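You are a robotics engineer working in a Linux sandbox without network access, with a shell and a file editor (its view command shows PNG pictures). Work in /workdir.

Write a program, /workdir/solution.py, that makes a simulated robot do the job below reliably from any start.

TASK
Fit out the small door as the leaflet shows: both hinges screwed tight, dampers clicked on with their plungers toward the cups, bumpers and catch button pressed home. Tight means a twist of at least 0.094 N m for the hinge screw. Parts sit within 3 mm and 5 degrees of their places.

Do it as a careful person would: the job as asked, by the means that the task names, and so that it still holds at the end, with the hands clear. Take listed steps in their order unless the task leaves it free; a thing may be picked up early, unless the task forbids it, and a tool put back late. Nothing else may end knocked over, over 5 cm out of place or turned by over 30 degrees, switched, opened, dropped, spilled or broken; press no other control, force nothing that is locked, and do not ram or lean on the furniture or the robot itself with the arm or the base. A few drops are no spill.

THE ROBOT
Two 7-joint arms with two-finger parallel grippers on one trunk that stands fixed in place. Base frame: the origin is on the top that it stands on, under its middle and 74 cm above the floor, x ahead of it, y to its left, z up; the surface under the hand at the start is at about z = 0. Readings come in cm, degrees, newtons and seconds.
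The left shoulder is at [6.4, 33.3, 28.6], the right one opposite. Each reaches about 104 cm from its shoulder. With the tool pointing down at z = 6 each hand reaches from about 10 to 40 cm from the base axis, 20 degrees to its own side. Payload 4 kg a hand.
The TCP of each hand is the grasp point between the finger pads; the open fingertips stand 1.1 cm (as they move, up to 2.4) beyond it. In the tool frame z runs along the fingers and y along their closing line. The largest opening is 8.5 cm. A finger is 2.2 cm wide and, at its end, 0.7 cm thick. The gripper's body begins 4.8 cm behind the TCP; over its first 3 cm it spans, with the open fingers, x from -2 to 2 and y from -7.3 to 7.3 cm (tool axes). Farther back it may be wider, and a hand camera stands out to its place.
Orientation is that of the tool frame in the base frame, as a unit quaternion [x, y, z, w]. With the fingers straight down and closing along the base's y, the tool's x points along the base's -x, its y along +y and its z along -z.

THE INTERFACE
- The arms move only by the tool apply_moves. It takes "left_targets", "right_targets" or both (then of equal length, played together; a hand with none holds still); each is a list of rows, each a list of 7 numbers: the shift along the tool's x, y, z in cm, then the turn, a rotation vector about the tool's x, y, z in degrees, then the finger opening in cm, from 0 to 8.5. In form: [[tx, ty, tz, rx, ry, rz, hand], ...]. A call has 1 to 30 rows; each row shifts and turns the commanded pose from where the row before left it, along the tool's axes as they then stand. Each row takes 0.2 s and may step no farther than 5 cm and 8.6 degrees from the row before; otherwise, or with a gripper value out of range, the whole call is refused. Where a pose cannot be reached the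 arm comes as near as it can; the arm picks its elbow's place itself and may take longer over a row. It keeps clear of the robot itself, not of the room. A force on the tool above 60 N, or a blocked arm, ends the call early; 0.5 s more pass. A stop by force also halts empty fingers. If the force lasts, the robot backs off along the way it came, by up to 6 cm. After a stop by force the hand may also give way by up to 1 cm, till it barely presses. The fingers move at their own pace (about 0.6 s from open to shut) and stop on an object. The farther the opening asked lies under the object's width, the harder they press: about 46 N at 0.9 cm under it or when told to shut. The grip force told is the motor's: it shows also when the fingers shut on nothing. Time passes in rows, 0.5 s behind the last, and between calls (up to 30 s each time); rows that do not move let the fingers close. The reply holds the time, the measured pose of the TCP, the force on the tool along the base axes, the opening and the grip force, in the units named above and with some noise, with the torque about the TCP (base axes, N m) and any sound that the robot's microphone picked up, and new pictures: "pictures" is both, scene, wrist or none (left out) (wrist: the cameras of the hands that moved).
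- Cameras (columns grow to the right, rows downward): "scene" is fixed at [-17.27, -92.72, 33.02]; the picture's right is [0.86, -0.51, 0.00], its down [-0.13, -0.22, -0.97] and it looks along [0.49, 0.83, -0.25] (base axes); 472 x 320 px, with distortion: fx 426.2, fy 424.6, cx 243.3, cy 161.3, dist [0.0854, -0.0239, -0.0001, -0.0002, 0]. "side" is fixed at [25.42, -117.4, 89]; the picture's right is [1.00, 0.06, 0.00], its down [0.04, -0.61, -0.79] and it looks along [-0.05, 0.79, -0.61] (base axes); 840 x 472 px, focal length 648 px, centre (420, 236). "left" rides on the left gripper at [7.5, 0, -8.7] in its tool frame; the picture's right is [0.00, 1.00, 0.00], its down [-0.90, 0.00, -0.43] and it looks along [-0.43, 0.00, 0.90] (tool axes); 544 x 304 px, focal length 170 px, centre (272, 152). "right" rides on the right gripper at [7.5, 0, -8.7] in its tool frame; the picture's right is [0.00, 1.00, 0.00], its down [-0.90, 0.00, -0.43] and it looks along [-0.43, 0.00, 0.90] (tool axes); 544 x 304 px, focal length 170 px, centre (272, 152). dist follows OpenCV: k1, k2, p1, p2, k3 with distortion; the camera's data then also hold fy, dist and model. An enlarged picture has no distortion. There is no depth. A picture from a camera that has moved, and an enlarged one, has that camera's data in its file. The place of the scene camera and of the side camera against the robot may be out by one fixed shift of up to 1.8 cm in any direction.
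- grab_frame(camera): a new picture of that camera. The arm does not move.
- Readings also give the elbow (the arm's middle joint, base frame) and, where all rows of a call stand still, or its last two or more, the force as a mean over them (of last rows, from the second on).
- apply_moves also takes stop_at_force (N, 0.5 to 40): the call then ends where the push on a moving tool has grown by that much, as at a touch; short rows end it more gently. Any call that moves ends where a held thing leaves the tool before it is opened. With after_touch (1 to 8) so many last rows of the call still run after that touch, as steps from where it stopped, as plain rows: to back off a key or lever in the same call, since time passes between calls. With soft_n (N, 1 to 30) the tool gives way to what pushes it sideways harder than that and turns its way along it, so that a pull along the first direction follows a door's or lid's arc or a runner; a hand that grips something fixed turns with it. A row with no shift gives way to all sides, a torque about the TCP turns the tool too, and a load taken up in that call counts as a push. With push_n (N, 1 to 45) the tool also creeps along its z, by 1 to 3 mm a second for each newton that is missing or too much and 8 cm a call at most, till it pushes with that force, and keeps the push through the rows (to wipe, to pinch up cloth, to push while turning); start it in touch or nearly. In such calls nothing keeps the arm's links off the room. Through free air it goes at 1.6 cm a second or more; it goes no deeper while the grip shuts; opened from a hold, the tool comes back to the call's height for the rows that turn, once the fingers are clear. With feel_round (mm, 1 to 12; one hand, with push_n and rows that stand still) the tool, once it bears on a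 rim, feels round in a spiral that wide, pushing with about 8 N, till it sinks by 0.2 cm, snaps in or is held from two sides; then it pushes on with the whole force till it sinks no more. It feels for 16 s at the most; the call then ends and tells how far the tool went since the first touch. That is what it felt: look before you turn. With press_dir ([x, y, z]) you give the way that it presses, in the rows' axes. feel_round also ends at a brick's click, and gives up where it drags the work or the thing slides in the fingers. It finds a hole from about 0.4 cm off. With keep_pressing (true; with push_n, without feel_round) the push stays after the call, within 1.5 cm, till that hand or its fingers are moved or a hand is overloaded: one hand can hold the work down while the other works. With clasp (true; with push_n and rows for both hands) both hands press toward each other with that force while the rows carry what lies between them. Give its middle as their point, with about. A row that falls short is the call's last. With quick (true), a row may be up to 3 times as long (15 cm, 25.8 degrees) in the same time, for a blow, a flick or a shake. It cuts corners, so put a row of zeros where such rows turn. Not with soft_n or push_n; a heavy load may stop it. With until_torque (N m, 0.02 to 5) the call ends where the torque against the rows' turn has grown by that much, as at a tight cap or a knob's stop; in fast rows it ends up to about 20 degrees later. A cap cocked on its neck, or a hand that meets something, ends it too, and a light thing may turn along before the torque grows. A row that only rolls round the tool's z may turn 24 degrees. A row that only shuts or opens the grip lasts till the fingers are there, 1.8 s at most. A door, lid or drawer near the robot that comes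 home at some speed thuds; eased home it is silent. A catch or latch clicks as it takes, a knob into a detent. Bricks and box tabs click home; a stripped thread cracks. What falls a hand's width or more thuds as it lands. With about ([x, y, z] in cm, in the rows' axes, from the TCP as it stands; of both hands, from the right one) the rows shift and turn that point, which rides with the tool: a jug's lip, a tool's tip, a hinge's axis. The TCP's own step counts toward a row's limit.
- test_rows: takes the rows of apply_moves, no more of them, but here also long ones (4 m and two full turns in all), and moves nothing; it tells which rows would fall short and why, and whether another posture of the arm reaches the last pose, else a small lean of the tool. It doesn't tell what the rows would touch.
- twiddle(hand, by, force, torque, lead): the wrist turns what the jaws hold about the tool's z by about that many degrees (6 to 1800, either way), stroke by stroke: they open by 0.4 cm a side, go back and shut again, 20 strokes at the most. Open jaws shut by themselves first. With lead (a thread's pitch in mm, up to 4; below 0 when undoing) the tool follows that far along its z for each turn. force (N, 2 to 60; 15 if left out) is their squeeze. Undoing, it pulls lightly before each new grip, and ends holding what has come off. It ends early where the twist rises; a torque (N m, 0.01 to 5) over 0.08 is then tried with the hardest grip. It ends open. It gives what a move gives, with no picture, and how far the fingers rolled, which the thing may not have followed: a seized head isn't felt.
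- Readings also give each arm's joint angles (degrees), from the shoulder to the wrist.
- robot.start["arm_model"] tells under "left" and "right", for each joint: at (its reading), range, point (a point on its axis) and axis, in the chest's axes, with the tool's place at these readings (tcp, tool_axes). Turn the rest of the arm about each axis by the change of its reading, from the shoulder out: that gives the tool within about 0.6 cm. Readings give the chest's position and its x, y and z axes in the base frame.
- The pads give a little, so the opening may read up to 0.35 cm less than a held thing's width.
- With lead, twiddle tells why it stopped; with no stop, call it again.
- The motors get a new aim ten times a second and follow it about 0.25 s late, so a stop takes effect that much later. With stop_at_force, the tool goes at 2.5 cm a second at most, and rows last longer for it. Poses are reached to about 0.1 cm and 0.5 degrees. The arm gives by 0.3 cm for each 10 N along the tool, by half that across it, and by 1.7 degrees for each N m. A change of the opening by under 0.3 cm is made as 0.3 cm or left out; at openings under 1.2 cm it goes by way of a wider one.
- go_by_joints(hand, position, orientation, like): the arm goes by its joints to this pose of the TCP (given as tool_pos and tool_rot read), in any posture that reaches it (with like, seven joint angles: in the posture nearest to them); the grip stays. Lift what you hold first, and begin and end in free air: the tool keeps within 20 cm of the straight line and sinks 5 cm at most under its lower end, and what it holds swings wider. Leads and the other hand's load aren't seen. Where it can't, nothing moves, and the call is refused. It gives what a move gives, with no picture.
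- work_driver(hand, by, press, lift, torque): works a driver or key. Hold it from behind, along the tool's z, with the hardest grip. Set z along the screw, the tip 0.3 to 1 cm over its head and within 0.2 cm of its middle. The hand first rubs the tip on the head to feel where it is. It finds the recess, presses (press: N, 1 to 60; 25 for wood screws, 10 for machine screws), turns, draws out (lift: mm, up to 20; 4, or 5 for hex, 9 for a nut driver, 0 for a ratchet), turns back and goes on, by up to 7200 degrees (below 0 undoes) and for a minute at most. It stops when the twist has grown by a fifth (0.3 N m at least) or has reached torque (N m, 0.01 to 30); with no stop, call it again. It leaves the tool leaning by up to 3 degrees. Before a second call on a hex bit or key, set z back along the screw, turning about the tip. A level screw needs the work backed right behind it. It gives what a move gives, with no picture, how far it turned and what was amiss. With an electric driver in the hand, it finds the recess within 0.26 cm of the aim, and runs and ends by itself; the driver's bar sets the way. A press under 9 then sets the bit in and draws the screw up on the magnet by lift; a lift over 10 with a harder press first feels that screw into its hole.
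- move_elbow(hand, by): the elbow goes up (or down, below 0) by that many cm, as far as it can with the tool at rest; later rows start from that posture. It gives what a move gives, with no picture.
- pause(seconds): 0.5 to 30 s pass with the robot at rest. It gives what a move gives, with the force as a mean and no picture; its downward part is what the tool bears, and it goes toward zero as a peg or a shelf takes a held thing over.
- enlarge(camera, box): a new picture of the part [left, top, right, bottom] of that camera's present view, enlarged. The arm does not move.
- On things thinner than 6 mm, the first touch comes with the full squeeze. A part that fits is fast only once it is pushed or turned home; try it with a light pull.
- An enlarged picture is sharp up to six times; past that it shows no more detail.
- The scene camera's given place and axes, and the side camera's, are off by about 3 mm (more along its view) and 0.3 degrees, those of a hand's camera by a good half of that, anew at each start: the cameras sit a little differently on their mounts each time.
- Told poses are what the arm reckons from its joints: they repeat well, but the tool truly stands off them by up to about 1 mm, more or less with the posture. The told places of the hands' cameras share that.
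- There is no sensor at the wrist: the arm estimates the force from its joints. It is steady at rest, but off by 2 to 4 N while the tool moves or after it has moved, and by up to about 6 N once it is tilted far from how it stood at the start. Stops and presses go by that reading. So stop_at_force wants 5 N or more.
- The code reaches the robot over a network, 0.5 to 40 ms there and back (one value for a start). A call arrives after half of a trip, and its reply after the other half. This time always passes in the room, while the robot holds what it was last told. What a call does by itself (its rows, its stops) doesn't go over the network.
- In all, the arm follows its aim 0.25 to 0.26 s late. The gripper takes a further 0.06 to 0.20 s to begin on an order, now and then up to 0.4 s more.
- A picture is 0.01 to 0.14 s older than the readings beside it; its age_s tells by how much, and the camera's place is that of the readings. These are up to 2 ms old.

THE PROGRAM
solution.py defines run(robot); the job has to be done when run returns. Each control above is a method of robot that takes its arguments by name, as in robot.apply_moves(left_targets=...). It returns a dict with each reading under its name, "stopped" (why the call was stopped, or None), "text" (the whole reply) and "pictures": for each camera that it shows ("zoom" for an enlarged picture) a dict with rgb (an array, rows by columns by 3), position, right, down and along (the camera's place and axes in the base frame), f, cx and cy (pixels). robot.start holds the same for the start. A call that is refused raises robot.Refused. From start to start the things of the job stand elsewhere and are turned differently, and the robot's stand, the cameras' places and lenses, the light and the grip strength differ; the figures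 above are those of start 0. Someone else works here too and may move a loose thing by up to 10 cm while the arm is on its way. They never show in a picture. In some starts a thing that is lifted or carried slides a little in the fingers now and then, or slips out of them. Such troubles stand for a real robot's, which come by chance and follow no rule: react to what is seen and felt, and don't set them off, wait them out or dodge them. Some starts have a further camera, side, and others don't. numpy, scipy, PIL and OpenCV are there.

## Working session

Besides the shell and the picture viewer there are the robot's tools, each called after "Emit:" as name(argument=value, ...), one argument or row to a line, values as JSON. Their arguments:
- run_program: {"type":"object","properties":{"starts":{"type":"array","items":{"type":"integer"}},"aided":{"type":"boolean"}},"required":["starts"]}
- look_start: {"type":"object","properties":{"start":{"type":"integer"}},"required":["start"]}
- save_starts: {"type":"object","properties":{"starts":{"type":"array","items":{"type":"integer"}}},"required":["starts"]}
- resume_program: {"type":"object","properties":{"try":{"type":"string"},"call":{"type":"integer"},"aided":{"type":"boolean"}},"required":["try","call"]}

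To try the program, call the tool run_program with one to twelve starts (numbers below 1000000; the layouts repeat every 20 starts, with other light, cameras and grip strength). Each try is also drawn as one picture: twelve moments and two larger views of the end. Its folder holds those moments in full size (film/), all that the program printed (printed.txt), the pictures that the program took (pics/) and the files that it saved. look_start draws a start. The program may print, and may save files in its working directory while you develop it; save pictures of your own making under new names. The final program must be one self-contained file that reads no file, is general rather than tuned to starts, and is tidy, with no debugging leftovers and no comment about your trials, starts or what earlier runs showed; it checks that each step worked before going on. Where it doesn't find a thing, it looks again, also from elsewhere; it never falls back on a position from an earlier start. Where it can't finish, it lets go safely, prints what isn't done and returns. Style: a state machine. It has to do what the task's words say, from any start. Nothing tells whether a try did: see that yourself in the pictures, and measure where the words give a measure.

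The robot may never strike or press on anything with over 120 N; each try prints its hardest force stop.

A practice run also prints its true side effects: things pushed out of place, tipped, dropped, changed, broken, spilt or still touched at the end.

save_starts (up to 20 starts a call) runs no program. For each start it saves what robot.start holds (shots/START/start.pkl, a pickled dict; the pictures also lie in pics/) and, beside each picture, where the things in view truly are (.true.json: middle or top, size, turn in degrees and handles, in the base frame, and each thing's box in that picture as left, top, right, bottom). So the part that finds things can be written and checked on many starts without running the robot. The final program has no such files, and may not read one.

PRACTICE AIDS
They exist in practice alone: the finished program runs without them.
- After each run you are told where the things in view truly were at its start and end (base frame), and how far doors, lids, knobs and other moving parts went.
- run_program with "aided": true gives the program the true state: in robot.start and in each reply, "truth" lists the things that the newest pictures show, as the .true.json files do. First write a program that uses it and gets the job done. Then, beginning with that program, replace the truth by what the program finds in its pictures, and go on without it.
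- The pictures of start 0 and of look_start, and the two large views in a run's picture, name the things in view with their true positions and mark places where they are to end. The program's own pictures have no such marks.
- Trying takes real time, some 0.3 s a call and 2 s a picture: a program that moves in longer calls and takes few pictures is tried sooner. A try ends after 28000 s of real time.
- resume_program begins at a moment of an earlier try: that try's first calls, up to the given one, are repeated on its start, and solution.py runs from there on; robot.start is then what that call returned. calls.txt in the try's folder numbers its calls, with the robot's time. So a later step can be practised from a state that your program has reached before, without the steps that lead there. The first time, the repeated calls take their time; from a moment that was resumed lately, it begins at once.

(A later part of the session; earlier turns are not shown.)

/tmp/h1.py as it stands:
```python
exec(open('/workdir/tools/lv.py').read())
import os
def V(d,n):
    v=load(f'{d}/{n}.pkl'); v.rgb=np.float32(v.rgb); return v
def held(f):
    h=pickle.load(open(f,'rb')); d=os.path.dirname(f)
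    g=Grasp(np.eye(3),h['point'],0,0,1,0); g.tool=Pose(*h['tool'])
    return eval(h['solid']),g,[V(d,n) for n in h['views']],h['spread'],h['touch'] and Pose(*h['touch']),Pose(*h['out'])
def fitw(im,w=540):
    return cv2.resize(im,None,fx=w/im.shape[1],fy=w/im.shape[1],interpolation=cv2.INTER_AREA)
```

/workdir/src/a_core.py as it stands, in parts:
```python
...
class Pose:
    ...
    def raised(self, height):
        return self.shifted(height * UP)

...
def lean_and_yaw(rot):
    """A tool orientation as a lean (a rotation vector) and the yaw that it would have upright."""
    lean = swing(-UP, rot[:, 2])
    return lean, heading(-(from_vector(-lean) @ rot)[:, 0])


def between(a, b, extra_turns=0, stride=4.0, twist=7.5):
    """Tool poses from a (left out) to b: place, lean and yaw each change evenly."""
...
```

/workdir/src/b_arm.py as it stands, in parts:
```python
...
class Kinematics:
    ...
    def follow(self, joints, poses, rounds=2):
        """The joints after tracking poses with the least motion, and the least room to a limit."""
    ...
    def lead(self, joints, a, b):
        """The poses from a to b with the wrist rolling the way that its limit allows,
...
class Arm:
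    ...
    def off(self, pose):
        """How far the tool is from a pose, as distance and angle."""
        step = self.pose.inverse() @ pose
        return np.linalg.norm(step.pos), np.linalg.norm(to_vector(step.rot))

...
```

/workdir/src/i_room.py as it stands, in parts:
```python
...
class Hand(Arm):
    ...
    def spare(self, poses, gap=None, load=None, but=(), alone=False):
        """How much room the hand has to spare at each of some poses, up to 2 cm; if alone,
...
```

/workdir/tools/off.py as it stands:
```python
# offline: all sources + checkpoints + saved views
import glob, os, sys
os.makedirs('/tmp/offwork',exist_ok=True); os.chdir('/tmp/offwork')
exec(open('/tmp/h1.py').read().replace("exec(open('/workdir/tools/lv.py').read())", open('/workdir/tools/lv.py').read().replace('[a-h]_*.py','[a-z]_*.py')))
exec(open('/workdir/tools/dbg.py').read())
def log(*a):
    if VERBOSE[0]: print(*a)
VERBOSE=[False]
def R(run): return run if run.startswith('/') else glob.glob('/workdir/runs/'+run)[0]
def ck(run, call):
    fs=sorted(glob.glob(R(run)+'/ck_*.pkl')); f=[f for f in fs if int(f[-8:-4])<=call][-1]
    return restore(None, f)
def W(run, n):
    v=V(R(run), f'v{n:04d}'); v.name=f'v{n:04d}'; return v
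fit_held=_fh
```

```bash
cd /workdir && cat src/f_fit.py src/g_find.py src/h_pegs.py; cat /tmp/a12.py; cat tools/lg
```

```text
# ----------------------------------------------------------------------------- fitting shapes to pictures

def ramp(values, low, high):
    """-1 at low and beyond, 1 at high and beyond."""
    return np.clip((2.0 * values - low - high) / (high - low), -1.0, 1.0).astype(np.float32)


def blur(image, sigma):
    return cv2.GaussianBlur(image, (0, 0), max(sigma, 0.3))


def match(plan, evidence, solid, poses, band=0.0):
    """Slides a shape's outline over a plan of evidence (1: thing, -1: no thing, 0: unknown), for
    each of some poses. Gives (evidence inside less that in a band round it, in cm2, pose), best first."""
    found = []
    for pose in poses:
        inside = np.float32(plan.cover(Body(solid, pose).blocks))
        pattern = 2.0 * inside - cv2.dilate(inside, disc(band / plan.step)) if band else inside
        left, top, width, tall = cv2.boundingRect(np.uint8(pattern != 0))
        if width:
            scores = cv2.filter2D(evidence, -1, pattern[top:top + tall, left:left + width],
                                  borderType=cv2.BORDER_CONSTANT)
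            _, score, _, (column, row) = cv2.minMaxLoc(scores)
            shift = plan.step * np.array([column - width // 2 - left, row - tall // 2 - top, 0.0])
            found.append((score * plan.step ** 2, pose.shifted(shift)))
    return sorted(found, key=lambda entry: -entry[0])


class Sight:
    """A view for a fit: what is evidence of the thing in it, and which bodies may hide the thing."""

    def __init__(self, view, evidence=None, hiders=(), edge_weight=1.0):
        self.view, self.hiders, self.edge_weight = view, [*view.hand, *hiders], edge_weight
        self.faint = 0.04 if evidence is None else 0.1      # the contrast at which an edge counts half
        self.layers = np.dstack([view.tones[..., :2], view.tones[..., 0] * 0.0 if evidence is None else evidence])

    def probe(self, solid, pose, reach, pitch):
        """The shape's edge points, the directions across them, and how much the
        picture looks like an edge when each is shifted across, by pitch after pitch up to reach."""
        view, eye = self.view, self.view.camera.pos
        points, tangents, across, side = solid.edges(pose.local(eye))
        world, outward = pose.at(points), across @ pose.rot.T
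        pixels = view.pixels(world)
        seen = np.all((pixels > 2) & (pixels < np.array(view.rgb.shape[1::-1]) - 3), axis=1)
        for body in self.hiders:
            for offset in (-0.05, 0.05):
                seen &= ~body.hides(eye, world + offset * outward)
        shifts = pitch * np.arange(-int(reach / pitch) - 1, int(reach / pitch) + 2)
        table = np.full((len(points), len(shifts)), 0.25, np.float32)      # what a hidden edge counts
        if not seen.any():
            return points, outward, table
        world, pixels = world[seen], pixels[seen]
        normal = (view.pixels(world + 0.01 * outward[seen]) - pixels) / 0.01
        along = (view.pixels(world + 0.01 * tangents[seen] @ pose.rot.T) - pixels) / 0.01
        lines = pixels[:, None] + normal[:, None] * shifts[:, None]
        profiles = sum(cv2.remap(self.layers, np.float32(lines + s * solid.step * along[:, None]), None,
                                 cv2.INTER_LINEAR, borderMode=cv2.BORDER_REPLICATE) for s in (-0.4, -0.13, 0.13, 0.4)) / 4
        sigma = max(0.9 / view.scale(world[0]), 0.018) / pitch
        slopes = 2.5 * sigma * ndimage.gaussian_filter1d(profiles[..., :2], sigma, axis=1, order=1)
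        strength = slopes[..., 0] ** 2 + slopes[..., 1] ** 2
        peak = ndimage.maximum_filter1d(strength, 2 * int(2.5 * sigma) + 1, axis=1)
        edge = (strength / (peak + 1e-9)) ** 2 * strength / (strength + self.faint ** 2)
        wide = max(sigma, 0.05 / pitch, 0.2 * reach / pitch)
        step = -1.25 * wide * ndimage.gaussian_filter1d(profiles[..., 2], wide, axis=1, order=1)
        table[seen] = self.edge_weight * edge + side[seen, None] * step
        return points, outward, table


def fit(solid, place, spread, sights, pull=0.0):
    """The pose place(x) at which a shape's edges lie best on those in the pictures, and how well they do.
    Each x is sought within its spread round 0, to which it is drawn by pull."""
    spread, chance = np.array(spread, float), np.random.default_rng(0)
    x, score = np.zeros(len(spread)), 0.0
    for share in (1.0, 0.4, 0.2, 0.08):
        pose = place(x)
        moved = [place(x + 0.01 * share * spread * one) for one in np.eye(len(x))]
        sweep = np.sqrt(sum(np.max(np.sum((m.at(solid.corners) - pose.at(solid.corners)) ** 2, 1)) for m in moved)) / 0.01
        pitch = max(0.7 / max(sight.view.scale(pose.pos) for sight in sights), 0.012, sweep / 70)
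        reach = sweep + 8 * pitch
        points, outward, table = (np.vstack(column) for column in
                                  zip(*(sight.probe(solid, pose, reach, pitch) for sight in sights)))
        if np.count_nonzero(np.ptp(table, axis=1)) < 8:
            return pose, 0.0
        gains = np.array([np.sum((m.at(points) - pose.at(points)) * outward, 1) for m in moved]) / (0.01 * pitch)
        middle, rows = table.shape[1] // 2, table.shape[1] * np.arange(len(points))
        best, width = np.zeros(len(x)), np.full(len(x), 0.55)
        for count in (150 * len(x), 200, 150, 100):
            smooth = ndimage.gaussian_filter1d(table, max(0.5, 0.12 * np.median(np.abs(gains.T) @ width)), axis=1).ravel()
            trials = np.clip(best + width * chance.standard_normal((count, len(x))), -1.0, 1.0)
            trials[0] = best
            where = np.clip(trials @ gains + middle, 0, 2 * middle - 1.001)
            index, part = where.astype(int) + rows, where % 1.0
            scores = np.mean(smooth[index] * (1 - part) + smooth[index + 1] * part, axis=1)
            order = np.argsort(pull * np.sum((x / spread + share * trials) ** 2, 1) - scores)
            best, width, score = trials[order[:3]].mean(0), 0.3 * width + 0.5 * trials[order[:12]].std(0), scores[order[0]]
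        x = x + share * spread * best
    return place(x), float(score)


CLEAR, FAINT = 0.26, 0.09      # the clarity from which on a large and a small shape are taken to be there


def clarity(solid, pose, sights):
    """How much more the pictures look like edges at a shape's visible edges than beside them."""
    table = np.vstack([sight.probe(solid, pose, 0.35, 0.015)[2] for sight in sights])
    table = ndimage.maximum_filter1d(table[np.ptp(table, axis=1) > 0], 5, axis=1)
    return float(table[:, table.shape[1] // 2].mean() - table.mean()) if len(table) > 15 else 0.0


def slide(pose):
    """Poses shifted by x[0], x[1] and turned by x[2] on the level."""
    return lambda x: pose.nudged((x[0], x[1], 0.0), (0.0, 0.0, x[2]))


def fit_held(solid, grasp, views, spread, touch=None):
    """The tool's pose in the frame of a thing that it holds, and how well that fits the views. The thing
    may have shifted and turned between the pads; at the tool pose touch, its lowest point lay on the door."""
    hold = grasp.tool.inverse()
    pivot = hold.at(grasp.point)

    def place(x):
        rot = from_vector(x[3:])
        pose = Pose(pivot + x[:3] + rot @ (hold.pos - pivot), rot @ hold.rot)
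        if touch is not None:
            pose = pose.shifted((DOOR_TOP - (touch @ pose).at(solid.corners)[:, 2].min()) * UP @ touch.rot)
        return pose

    sights = [Sight(view.of_load()) for view in views]
    pose, _ = fit(solid, place, spread, sights, 0.01)
    return pose.inverse(), clarity(solid, pose, sights)


# ----------------------------------------------------------------------------- finding the larger things

def speckled(view, scale):
    """Evidence of chipboard, in a view with so many pixels to a cm."""
    light = view.tones[..., 0]
    rough = np.uint8(np.clip(1000.0 * np.abs(blur(light, 0.04 * scale) - blur(light, 0.16 * scale)), 0, 255))
    return ramp(cv2.medianBlur(rough, 2 * min(int(0.35 * scale), 25) + 1), 20.0, 60.0)


def colourless(view, scale):
    """Evidence of metal, paper or grey plastic, as against wood and chipboard."""
    return ramp(cv2.morphologyEx(view.tones[..., 1], cv2.MORPH_CLOSE, disc(0.17 * scale)), 0.3, 0.1)


def green(view, scale):
    return ramp(blur(view.tones[..., 2], 0.05 * scale), 0.15, 0.4)


def orange(view, scale):
    tones = blur(view.tones, 0.05 * scale)
    return np.minimum(ramp(tones[..., 1], 0.8, 1.2), ramp(tones[..., 2], 0.15, 0.0))


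def yellow(view, scale):
    tones = blur(view.tones, 0.03 * scale)
    glint = view.rgb[..., :2].min(2) > 238.0
    return np.minimum(ramp(tones[..., 1] + 0.5 * glint, 0.5, 0.9), ramp(tones[..., 2], 0.08, 0.22))


def beech(view, scale):
    """Evidence of the block's wood, which is a shade redder than the table's."""
    _, warm, greenness = cv2.split(blur(view.tones, 0.1 * scale))
    shade, wooden = greenness - 0.15 * warm, np.abs(warm - 0.5) < 0.2
    return ramp(shade - np.median(shade[wooden]), -0.005, -0.025) * wooden


def search(view, evidence, solid, poses, reach, step, band, known=()):
    """Matches a shape at some poses within a reach of the first one, leaving known bodies out."""
    plan = Plan(view, poses[0].pos[2], poses[0].pos, reach, step)
    free = ~view.cover([block for body in known for block in body.blocks], 2)
    smooth = blur(evidence * free, 0.4 * step * view.scale(poses[0].pos))
    return match(plan, plan.lay(smooth) * plan.seen, solid, poses, band)


def all_round(place, step, whole=360, rot=np.eye(3)):
    return [Pose(place, rot_z(yaw) @ rot) for yaw in range(0, whole, step)]


def find_board(view, solid, centre, reach, known):
    place = np.r_[centre[:2], BOARD_TOP]
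    evidence = speckled(view, view.scale(place))
    score, pose = search(view, evidence, solid, all_round(place, 4, 180), reach, 0.3, 1.2, known)[0]
    if score < 0.4 * np.prod(np.ptp(solid.corners[:, :2], axis=0)):
        return None
    return fit(solid, slide(pose), (0.5, 0.5, 3.0), [Sight(view, evidence, known, 0.3)])[0]


def find_leaflet(view, centre, reach, known):
    place = np.r_[centre[:2], 0.0]
    evidence = colourless(view, view.scale(place))
    poses = [Pose(place, rot_z(yaw) @ rot_y(LEAFLET_LEAN)) for yaw in range(-30, 31, 2)]
    score, pose = search(view, evidence, LEAFLET, poses, reach, 0.5, 2.0, known)[0]
    return pose if score > 500.0 else None


def find_driver(view, solid, top, colour, centre, reach):
    """A screwdriver that stands upright, known by its colour."""
    place = np.r_[centre[:2], top]
    evidence = colour(view, view.scale(place))
    score, pose = search(view, evidence, solid, all_round(place, 6, 90), reach, 0.2, 0.6)[0]
    return pose if score > 0.4 * np.ptp(solid.corners[:, 0]) ** 2 else None


def fit_driver(view, guess):
    """The electric screwdriver's pose from the white cross on its top, and how well its handle fits there."""
    scale = view.scale(guess.pos)
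    evidence = green(view, scale)
    _, labels, stats, centres = cv2.connectedComponentsWithStats(np.uint8(evidence < 0.0))
    crosses = [view.on_plane(centre, DRIVER_TOP) for (*_, width, tall, area), centre in zip(stats, centres)
               if 0.25 < area / scale ** 2 < 0.8 and 0.6 < width / scale < 1.5 and 0.6 < tall / scale < 1.5]
    fits = [(cross, *fit(DRIVER, slide(Pose(cross, guess.rot)), (0.15, 0.15, 10.0), [Sight(view, evidence)])) for cross in crosses]
    return max([(guess, 0.0)] + [(Pose(cross, pose.rot), score) for cross, pose, score in fits], key=lambda entry: entry[1])


def find_bit(view, guess):
    """The tip of the screwdriver in the hand, in the tool frame, or None. It shows just beyond the green bar's end."""
    view = view.of_load()
    plan = Plan(view, guess[2], guess, (2.5, 2.0), 0.02)
    rows, columns = np.nonzero(blur(plan.lay(green(view, view.scale(guess))), 2.0) > 0.3)
    if len(rows) < 500:
        return None
    end = columns.max()
    middle = rows[columns > end - 15].mean()
    light = blur(plan.lay(view.tones[..., 0]), 1.2)
    sides, front = np.zeros((2, 61, 61), np.float32)
    sides[[16, 44], 4:22], front[23:38, [14, 33]] = 1.0, 1.0
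    fits = sum(cv2.filter2D(np.tanh(np.abs(np.gradient(light, axis=axis)) / 0.015), -1, pattern / pattern.sum())
               for axis, pattern in enumerate((sides, front)))
    row, column = np.indices(fits.shape)
    fits -= ((row - middle) / 25.0) ** 2 + ((column - end - 42.0) / 60.0) ** 2 + (column < end + 20)
    _, score, _, best = cv2.minMaxLoc(fits)
    return plan.point(*best) if score > 0.6 else None


def find_block(views, driver, hand_driver):
    """The block that the two screwdrivers stand in."""
    place = np.r_[(driver.pos + hand_driver.pos)[:2] / 2, BLOCK_TOP]
    guess = Pose(place, rot_z(heading(driver.pos - hand_driver.pos) + 90.0))
    known = [Body(DRIVER, driver), Body(HAND_DRIVER, hand_driver)]
    sights = [Sight(view, beech(view, view.scale(place)), known, 0.5) for view in views]
    return fit(BLOCK, slide(guess), (0.6, 0.8, 7.0), sights)[0]


def fit_hinge(views, guess, known, spread=(0.4, 0.4, 0.5, 4.0, 5.0, 4.0)):
    """A hinge's pose on a board or on the table, where it may lie askew."""
    pivot = guess.at([3.0, 0.0, 0.5])

    def place(x):
        rot = rot_z(x[3]) @ guess.rot @ rot_y(x[4]) @ rot_x(x[5])
        return Pose(pivot + x[:3] - rot @ [3.0, 0.0, 0.5], rot)

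    sights = [Sight(view, colourless(view, view.scale(pivot)), known) for view in views]
    return fit(HINGE, place, spread, sights, 0.01)


def fit_seated_hinge(view, seat, known):
    """The seat of a hinge in the door. Until it is screwed down, its arm sags a little."""
    def place(x):
        return slide(seat)(x) @ Pose((0.9, 0.0, 0.0), rot_y(1.5 + x[3])) @ Pose((-0.9, 0.0, 0.0))

    sights = [Sight(view, None, [*known, Body(DOOR, seat.raised(-FLANGE - 0.03))])]
    pose, _ = fit(HINGE, place, (0.6, 0.6, 4.0, 2.0), sights)
    return Pose(np.r_[pose.pos[:2], seat.pos[2]], rot_z(pose.yaw)), clarity(HINGE, pose, sights)


def fit_door(view, guess, known):
    """The door's pose from its outline, or None."""
    evidence = colourless(view, view.scale(guess.pos))
    poses = [guess.nudged(turned=(0.0, 0.0, yaw)) for yaw in range(-40, 41, 2)]
    score, pose = search(view, evidence, DOOR, poses, 32.0, 0.3, 1.5, known)[0]
    return fit(DOOR, slide(pose), (0.5, 0.5, 2.5), [Sight(view, evidence, known, 0.5)])[0] if score > 300.0 else None


def find_hinges(view, centre, reach, known):
    """The hinges in a view, best first."""
    evidence = colourless(view, view.scale(np.r_[centre[:2], BOARD_TOP]))
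    found, known = [], list(known)
    for _ in range(2):
        poses = [pose for height, tilt in ((BOARD_TOP + 0.3, 3.0), (1.6, -6.0))
                 for pose in all_round(np.r_[centre[:2], height], 5, 360, rot_y(tilt))]
        score, pose = search(view, evidence, HINGE, poses, reach, 0.15, 0.5, known)[0]
        if score > 10.0:
            found.append((score, fit_hinge([view], pose, known)))
            known.append(Body(HINGE, pose))
    return found


def find_dampers(view, centre, reach, known):
    """The dampers that sit on the rails of their board, best first."""
    place = np.r_[centre[:2], RAIL_TOP + 1.3]
    evidence = colourless(view, view.scale(place))
    found, known = [], list(known)
    for _ in range(2):
        score, pose = search(view, evidence, DAMPER, all_round(place, 6), reach, 0.12, 0.5, known)[0]
        if score > 3.0:
            found.append((score, fit(DAMPER, slide(pose), (0.4, 0.4, 6.0), [Sight(view, evidence, known)])))
            known.append(Body(DAMPER, pose))
    return found


# ----------------------------------------------------------------------------- finding the small parts

def surroundings(image, scale):
    """The median of an image over a few cm."""
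    shrink = max(1.0, scale / 5.0)
    small = cv2.resize(image, None, fx=1 / shrink, fy=1 / shrink, interpolation=cv2.INTER_AREA)
    return cv2.resize(ndimage.median_filter(small, 15), image.shape[::-1])


def on_smooth(view, scale, light):
    """Evidence of something black or with fine detail, on a smooth and light face."""
    detail = blur(np.abs(light - blur(light, max(1.5, 0.035 * scale))), 0.02 * scale) * view.unhidden
    rough = cv2.erode(cv2.morphologyEx(detail, cv2.MORPH_CLOSE, disc(0.14 * scale)), disc(0.045 * scale))
    return np.maximum(ramp(rough - np.median(detail[view.unhidden]), 0.003, 0.016),
                      ramp(light - surroundings(light, scale), -0.5, -0.9))


def unlike_ground(view, scale, grounds, known):
    """Evidence of a small part on the table or on one of the grounds (boards and door)."""
    light, warm, _ = cv2.split(np.where(view.unhidden[..., None], view.tones, np.median(view.tones[view.unhidden], axis=0)))
    filled = cv2.morphologyEx(warm, cv2.MORPH_CLOSE, disc(0.1 * scale))
    if scale > 25.0:
        evidence = ramp(blur(warm, 0.02 * scale) / np.clip(surroundings(warm, scale), 0.3, 0.9), 0.92, 0.6)
    else:
        evidence = ramp(filled / np.clip(surroundings(filled, scale), 0.38, 0.7), 0.72, 0.35)
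    for ground in grounds:
        top = ground.pose.at(ground.solid.corners[1::2])
        face = cv2.erode(np.uint8(view.cover([top])), disc(0.2 * scale)) > 0
        evidence[view.cover(ground.blocks, (0.35 if ground.solid is DOOR else 0.2) * scale)] = 0.0
        if face.any() and ground.solid is DOOR:
            evidence[face] = on_smooth(view, scale, light)[face]
            evidence[view.cover([ground.pose.at(ring(*cup, 2.2, 16)[0]) for cup in CUPS])] = 0.0
        elif face.any():
            evidence[face] = ramp(filled / np.median(filled[face]), 0.62, 0.3)[face]
    evidence[view.cover([block for body in known for block in body.blocks], 0.15 * scale)] = 0.0
    brass = yellow(view, scale) * ~view.cover([block for body in known if body.solid is LEAFLET_ZONE for block in body.blocks])
    return np.where(brass > 0.0, np.maximum(evidence, brass), evidence) * view.unhidden


def ground_at(point, grounds):
    """The height of the surface under a point."""
    for ground in grounds:
        if np.all(np.abs(ground.pose.local(point)[:2]) < ground.solid.corners[:, :2].max(0)):
            return ground.pose.pos[2]
    return 0.0


def blobs(view, evidence, scale, grounds):
    """The points on the table or the grounds where something of a small part's size may be."""
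    count, _, stats, centres = cv2.connectedComponentsWithStats(np.uint8(blur(evidence, 0.08 * scale) > 0.3))
    points = []
    for area, centre in zip(stats[1:, cv2.CC_STAT_AREA], centres[1:]):
        for height in sorted({0.0} | {ground.pose.pos[2] for ground in grounds}, reverse=True):
            point = view.on_plane(centre, height + 0.5)
            if ground_at(point, grounds) == height and 0.2 < area / view.scale(point) ** 2 < 7.0:
                points.append(np.r_[point[:2], height])
                break
    return points


def sight_of(view, point, room):
    """A view made ready for fitting a small part that rests at a point."""
    evidence = unlike_ground(view, view.scale(point), room.grounds, room.fittings)
    return Sight(view, evidence, room.fittings + [body for body in room.grounds if body.pose.pos[2] > point[2] + 0.1])


def identify(views, point, room):
    """The small part that some close views show at a point, or None."""
    sights = [sight_of(view, point, room) for view in views]
    plan = Plan(views[0], point[2] + 0.5, point, 2.4, 0.06)
    laid = plan.lay(blur(sights[0].layers[..., 2], 0.02 * views[0].scale(point)))
    brass = [yellow(view, view.scale(point)) > 0.0 for view in views]
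    readings = []
    for peg in PEGS:
        for tilt in peg.rests + ((0.0,) if point[2] == BOARD_TOP else ()):
            poses = [peg.lying(point, tilt, yaw) for yaw in range(0, 360, 12 if tilt % 180 else 360)]
            found = match(plan, laid, peg.solid if tilt else peg.cap, poses if tilt else [Pose(point + peg.stands * UP)], 0.12)
            for _, pose in found[:1] + [entry for entry in found if abs(wrap(entry[1].yaw - found[0][1].yaw)) > 70][:1]:
                part = Part(peg, pose, tilt, point[2])
                edges = [part.fit(sights[0], 0.3, 16.0)]
                twins = [part] + [Part(peg, part.pose, tilt, point[2]) for _ in sights[1:]]
                edges += [twin.fit(sight, 0.25, 5.0) for twin, sight in zip(twins[1:], sights[1:])]
                masks = [view.cover(twin.blocks) & view.unhidden for view, twin in zip(views, twins)]
                areas = [sight.layers[mask, 2].sum() / sight.view.scale(point) ** 2 for sight, mask in zip(sights, masks)]
                gold = max(is_brass[mask].sum() / (mask.sum() + 1.0) for is_brass, mask in zip(brass, masks))
                if (gold > 0.3) == (peg is BUTTON):
                    readings.append((np.mean(edges) + 0.25 * (not tilt), np.mean(areas), part))
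    largest = max([0.7] + [area for _, area, _ in readings])
    scores = [edges + 0.5 * area / largest for edges, area, _ in readings]
    best = readings[np.argmax(scores)] if scores and max(scores) > 0.6 else None
    return best[2] if best and best[1] > 0.1 else None


def fit_offered(peg, guess, views, holder):
    """The pose of a part that the other hand holds out by its stem, and how well it fits the views."""
    def place(x):
        return guess @ Pose(x[:3], from_vector((x[3], x[4], 0.0)))

    sights = [Sight(view, None, [holder]) for view in views]
    pose, _ = fit(peg.solid, place, (0.5, 0.5, 0.5, 8.0, 8.0), sights, 0.02)
    return pose, clarity(peg.solid, pose, sights)


def fit_standing(peg, pose, view):
    """Where a view shows a part standing upright near a pose, and how well."""
    sights = [Sight(view)]
    pose, _ = fit(peg.cap, slide(pose), (0.3, 0.3, 0.1), sights)
    return pose, clarity(peg.cap, pose, sights)
exec(open('/workdir/tools/off.py').read())
ims=[]
_m=cv2.minMaxLoc
for a in sys.argv[1:]:
    run,ns=a.split(':')
    for n in ns.split(','):
        v=W(run,int(n)); tip=find_bit(v,np.array([0.3,0,19.7])); print(n,tip)
        if tip is None: tip=np.array([0.3,0,19.7])
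        ims+=[draw(v.of_load(),[Body(Solid(rounds=[(0,0,-0.01,0.05,0,0.05)]),Pose(tip))],tip,1.2,220)]
mont(ims,6)
#!/bin/sh
# lg RUN FROM TO : log lines between two call numbers
awk -v a=${2:-0} -v b=${3:-99999} '{n=substr($1,2)+0; if (n>=a && n<=b) print}' /workdir/runs/$1/log.txt | grep -v " way \|REFUSED\|find_hinges\|find_dampers" | sed 's/ (\. [. ]*)//; s/  */ /g; s/ cpu [0-9]*//' | cut -c1-${W:-170}
```

```bash
cd /workdir && ls runs/030_start17/ck_* | tail -8; W=220 tools/lg 030_start17 400 470 | head -60; cat > /tmp/b1.py <<'E'
exec(open('/workdir/tools/off.py').read())
j=ck('030_start17',434)
h=j.right
print(h.joints, h.kin.low, h.kin.high, h.goal.pos, lean_and_yaw(h.goal.rot), h.held, h.gap, h.opening)
print(h.spare([h.goal, h.goal.raised(2), h.goal.raised(5), h.goal.raised(13)], max(h.opening,h.gap), h.load))
for dz in (2,5,13,25):
    l=h.kin.lead(h.joints,h.goal,h.goal.raised(dz)); print(dz, l and l[1], h.kin.follow(h.joints, between(h.goal,h.goal.raised(dz))))
E
python3 /tmp/b1.py
```

```text
runs/030_start17/ck_0289.pkl
runs/030_start17/ck_0303.pkl
runs/030_start17/ck_0336.pkl
runs/030_start17/ck_0353.pkl
runs/030_start17/ck_0418.pkl
runs/030_start17/ck_0434.pkl
runs/030_start17/ck_0446.pkl
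runs/030_start17/ck_0458.pkl
[401 499s] feel right [24.18 -3.41 5.35] -> 0.20 | (2,2,1;-1) (1,0,4;0) (2,0,13;2) (2,1,27;5) (2,1,-1;0)
[403 500s] view v0403 [24.2 -3.4 5.57]
[412 507s] feel right [24.06 -3.45 5.35] -> None | (-3,-0,-0;-1) (-1,-0,4;-1) (1,-1,4;-2) (-2,-2,-0;-2) (-2,-2,13;2)
[414 508s] view v0414 [24.04 -3.47 5.28]
[418 511s] = fit_standing (. [23.52 -3.01 3.35]y175.6t0.0 v0418) -> ([23.54 -3.06 3.35]y175.6t0.0 0.32)
[418 511s] STATE PICK screw 3
[418 511s] > pick (right screw80@[ 23.71 -50.96 0.5 ]y-94.8t80.0 Pw0.5c-0.1) lean [-0. 0. 0.] yaw -95 spare [2.]
[423 521s] = refit (screw80@[ 23.71 -50.96 0.5 ]y-94.8t80.0 v0423 .) -> 0.90
[431 528s] feel right [ 23.64 -52.64 2.42] -> 0.01 | (7,-3,-8;1) (5,1,-6;1) (5,-2,4;3) (5,-2,17;8) (-3,6,-2;2)
[433 529s] grip right 0.36 [-0.2 -0.6 1.1]
[434 531s] lifted gap 0.36
[434 531s] STATE PASS_OVER screw 3
[446 541s] TROUBLE the hands find no place to meet
[446 541s] STATE PASS_OVER screw 3
[458 551s] TROUBLE the hands find no place to meet
[458 551s] STATE SET_DOWN screw 3
[458 551s] TROUBLE there is no room to put the screw down
[458 551s] STATE SET_DOWN screw 3
[458 551s] TROUBLE there is no room to put the screw down
[458 551s] STATE SET_DOWN screw 3
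[458 551s] TROUBLE there is no room to put the screw down
[-86.3  40.1 -53.3 138.4  66.9  34.1  64.6] [-175. -126. -175.    2. -175. -117. -175.] [175. 126. 175. 145. 175. 117. 175.] [ 23.64 -52.64   4.49] (array([-0., -0.,  0.]), -93.37602596790398) <__main__.Part object at 0x7fe46f1e3230> 0.36 0.0
[2. 2. 2. 2.]
2 [-90.05  37.61 -58.23 137.16  59.71  36.94  70.86] (array([-90.05,  37.61, -58.23, 137.16,  59.71,  36.94,  70.86]), np.float64(7.840466411659293))
5 [-95.88  34.28 -65.62 135.08  50.77  41.48  78.71] (array([-95.88,  34.28, -65.62, 135.08,  50.77,  41.48,  78.71]), np.float64(8.152183582419212))
13 [-112.25   27.16  -84.32  127.48   33.81   54.75   94.12] (array([-112.25,   27.16,  -84.32,  127.48,   33.81,   54.75,   94.12]), np.float64(8.645019514418976))
25 [-131.88   23.43 -107.58  111.83   22.93   76.73  103.92] (array([-131.88,   23.43, -107.58,  111.83,   22.93,   76.73,  103.92]), np.float64(8.865289881598358))
```

```bash
cd /workdir && grep -n "HELD\|TROUBLE\|stopped\|SHORT" runs/030_start13/log.txt | cut -c1-330 | head -30; ls runs/030_start13 | grep -v "^v0\|^held\|^ck_"; ls runs/030_start13/film
```

```text
88:[423 486s]   SHORT [ 12.87 -28.01   4.73] -> [31.55 -1.32  6.08] [-2.55 19.68  0.  ] -172.54982343820885 [ 72.   58.3  -3.7  64.7 -18.8  61.5 -71.7] 13 left hand would fall short: row 3, 4 (row 3: the arm would meet the other arm; short by 1.1 cm and 0.0 degrees; another posture of the arm reaches the last pose)
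98:[468 538s]    stopped apply_moves stopped in row 15 (right hand): the force on the tool passed its limit at 60 N (the readings are from after the stop); the commanded pose is now the measured one
99:[468 538s]   HELD right [ 26.   -56.01  32.96] -> [ 35.21 -13.78  13.96] at [ 36.02 -13.21  18.78] [4.92 4.02] stopped in row 15 (right hand): the force on the tool passed its limit at 60 N (the readings are from after the stop); the commanded pose is now the measured one [  7.2  31.6 -12.5  97.3 -16.   74.9 -11.6] [1.5 1.1 2
100:[468 538s] TROUBLE the right arm was held up on its way
102:[470 541s]   HELD right [ 36.02 -13.21  18.78] -> [ 26. -56.  33.] at [ 25.65 -56.37  32.38] [0.8  1.18] None [-31.4   0.2  19.2 103.3  -0.3  77.6   5.5] [ 0.9 -1.9 -0.3]
103:[470 541s] TROUBLE the right arm was held up on its way
114:[512 587s]    stopped apply_moves stopped in row 15 (right hand): the force on the tool passed its limit at 66 N (the readings are from after the stop); the commanded pose is now the measured one
115:[512 587s]   HELD right [ 25.65 -56.37  32.38] -> [ 35.23 -13.78  13.95] at [ 35.97 -13.09  17.82] [4.   5.45] stopped in row 15 (right hand): the force on the tool passed its limit at 66 N (the readings are from after the stop); the commanded pose is now the measured one [  9.3  31.7 -10.9  98.3 -15.9  73.  -11.6] [-0.6 -2.
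116:[512 587s] TROUBLE the right arm was held up on its way
187:[840 991s]    stopped work_driver the bit has found no recess
188:[840 991s]    driver [24.85 17.77 22.1 ] F [ 0.7 -2.5 -4.9] gap 4.2 ['stops so far: 2, the hardest at 66 N', 'turned: 0.0', 'stopped: the bit has found no recess']
189:[843 995s] TROUBLE screw 1 is not tight
195:[858 1028s]    stopped work_driver the twist has grown
197:[858 1028s]    driver [24.32 17.21 21.96] F [ 0.1 -1.4 -7.2] gap 4.2 ['heard: click', 'stops so far: 2, the hardest at 66 N', 'turned: 0.0', 'stopped: the twist has grown']
203:[876 1063s]    stopped work_driver the twist has grown
205:[876 1063s]    driver [24.25 12.21 21.96] F [-1.1 -1.3 -6.6] gap 4.2 ['heard: click', 'stops so far: 2, the hardest at 66 N', 'turned: 0.0', 'stopped: the twist has grown']
211:[894 1100s]    stopped work_driver the twist has grown
213:[894 1100s]    driver [23.68  0.1  21.99] F [ 1.9 -2.7 -7.7] gap 4.2 ['heard: click', 'stops so far: 2, the hardest at 66 N', 'turned: 0.0', 'stopped: the twist has grown']
219:[913 1182s]    stopped work_driver the bit has left its recess
220:[913 1182s]    driver [23.25 -4.62 21.94] F [ 0.5 -1.3 -4.3] gap 4.2 ['stops so far: 2, the hardest at 66 N', 'turned: 0.0', 'stopped: the bit has left its recess']
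221:[916 1185s] TROUBLE screw 4 is not tight
calls.txt
ck.txt
film
film.png
log.txt
pics
printed.txt
solution.py
00_0s.png
01_56s.png
02_84s.png
03_133s.png
04_185s.png
05_261s.png
06_342s.png
07_474s.png
08_655s.png
09_855s.png
10_991s.png
11_1185s.png
```

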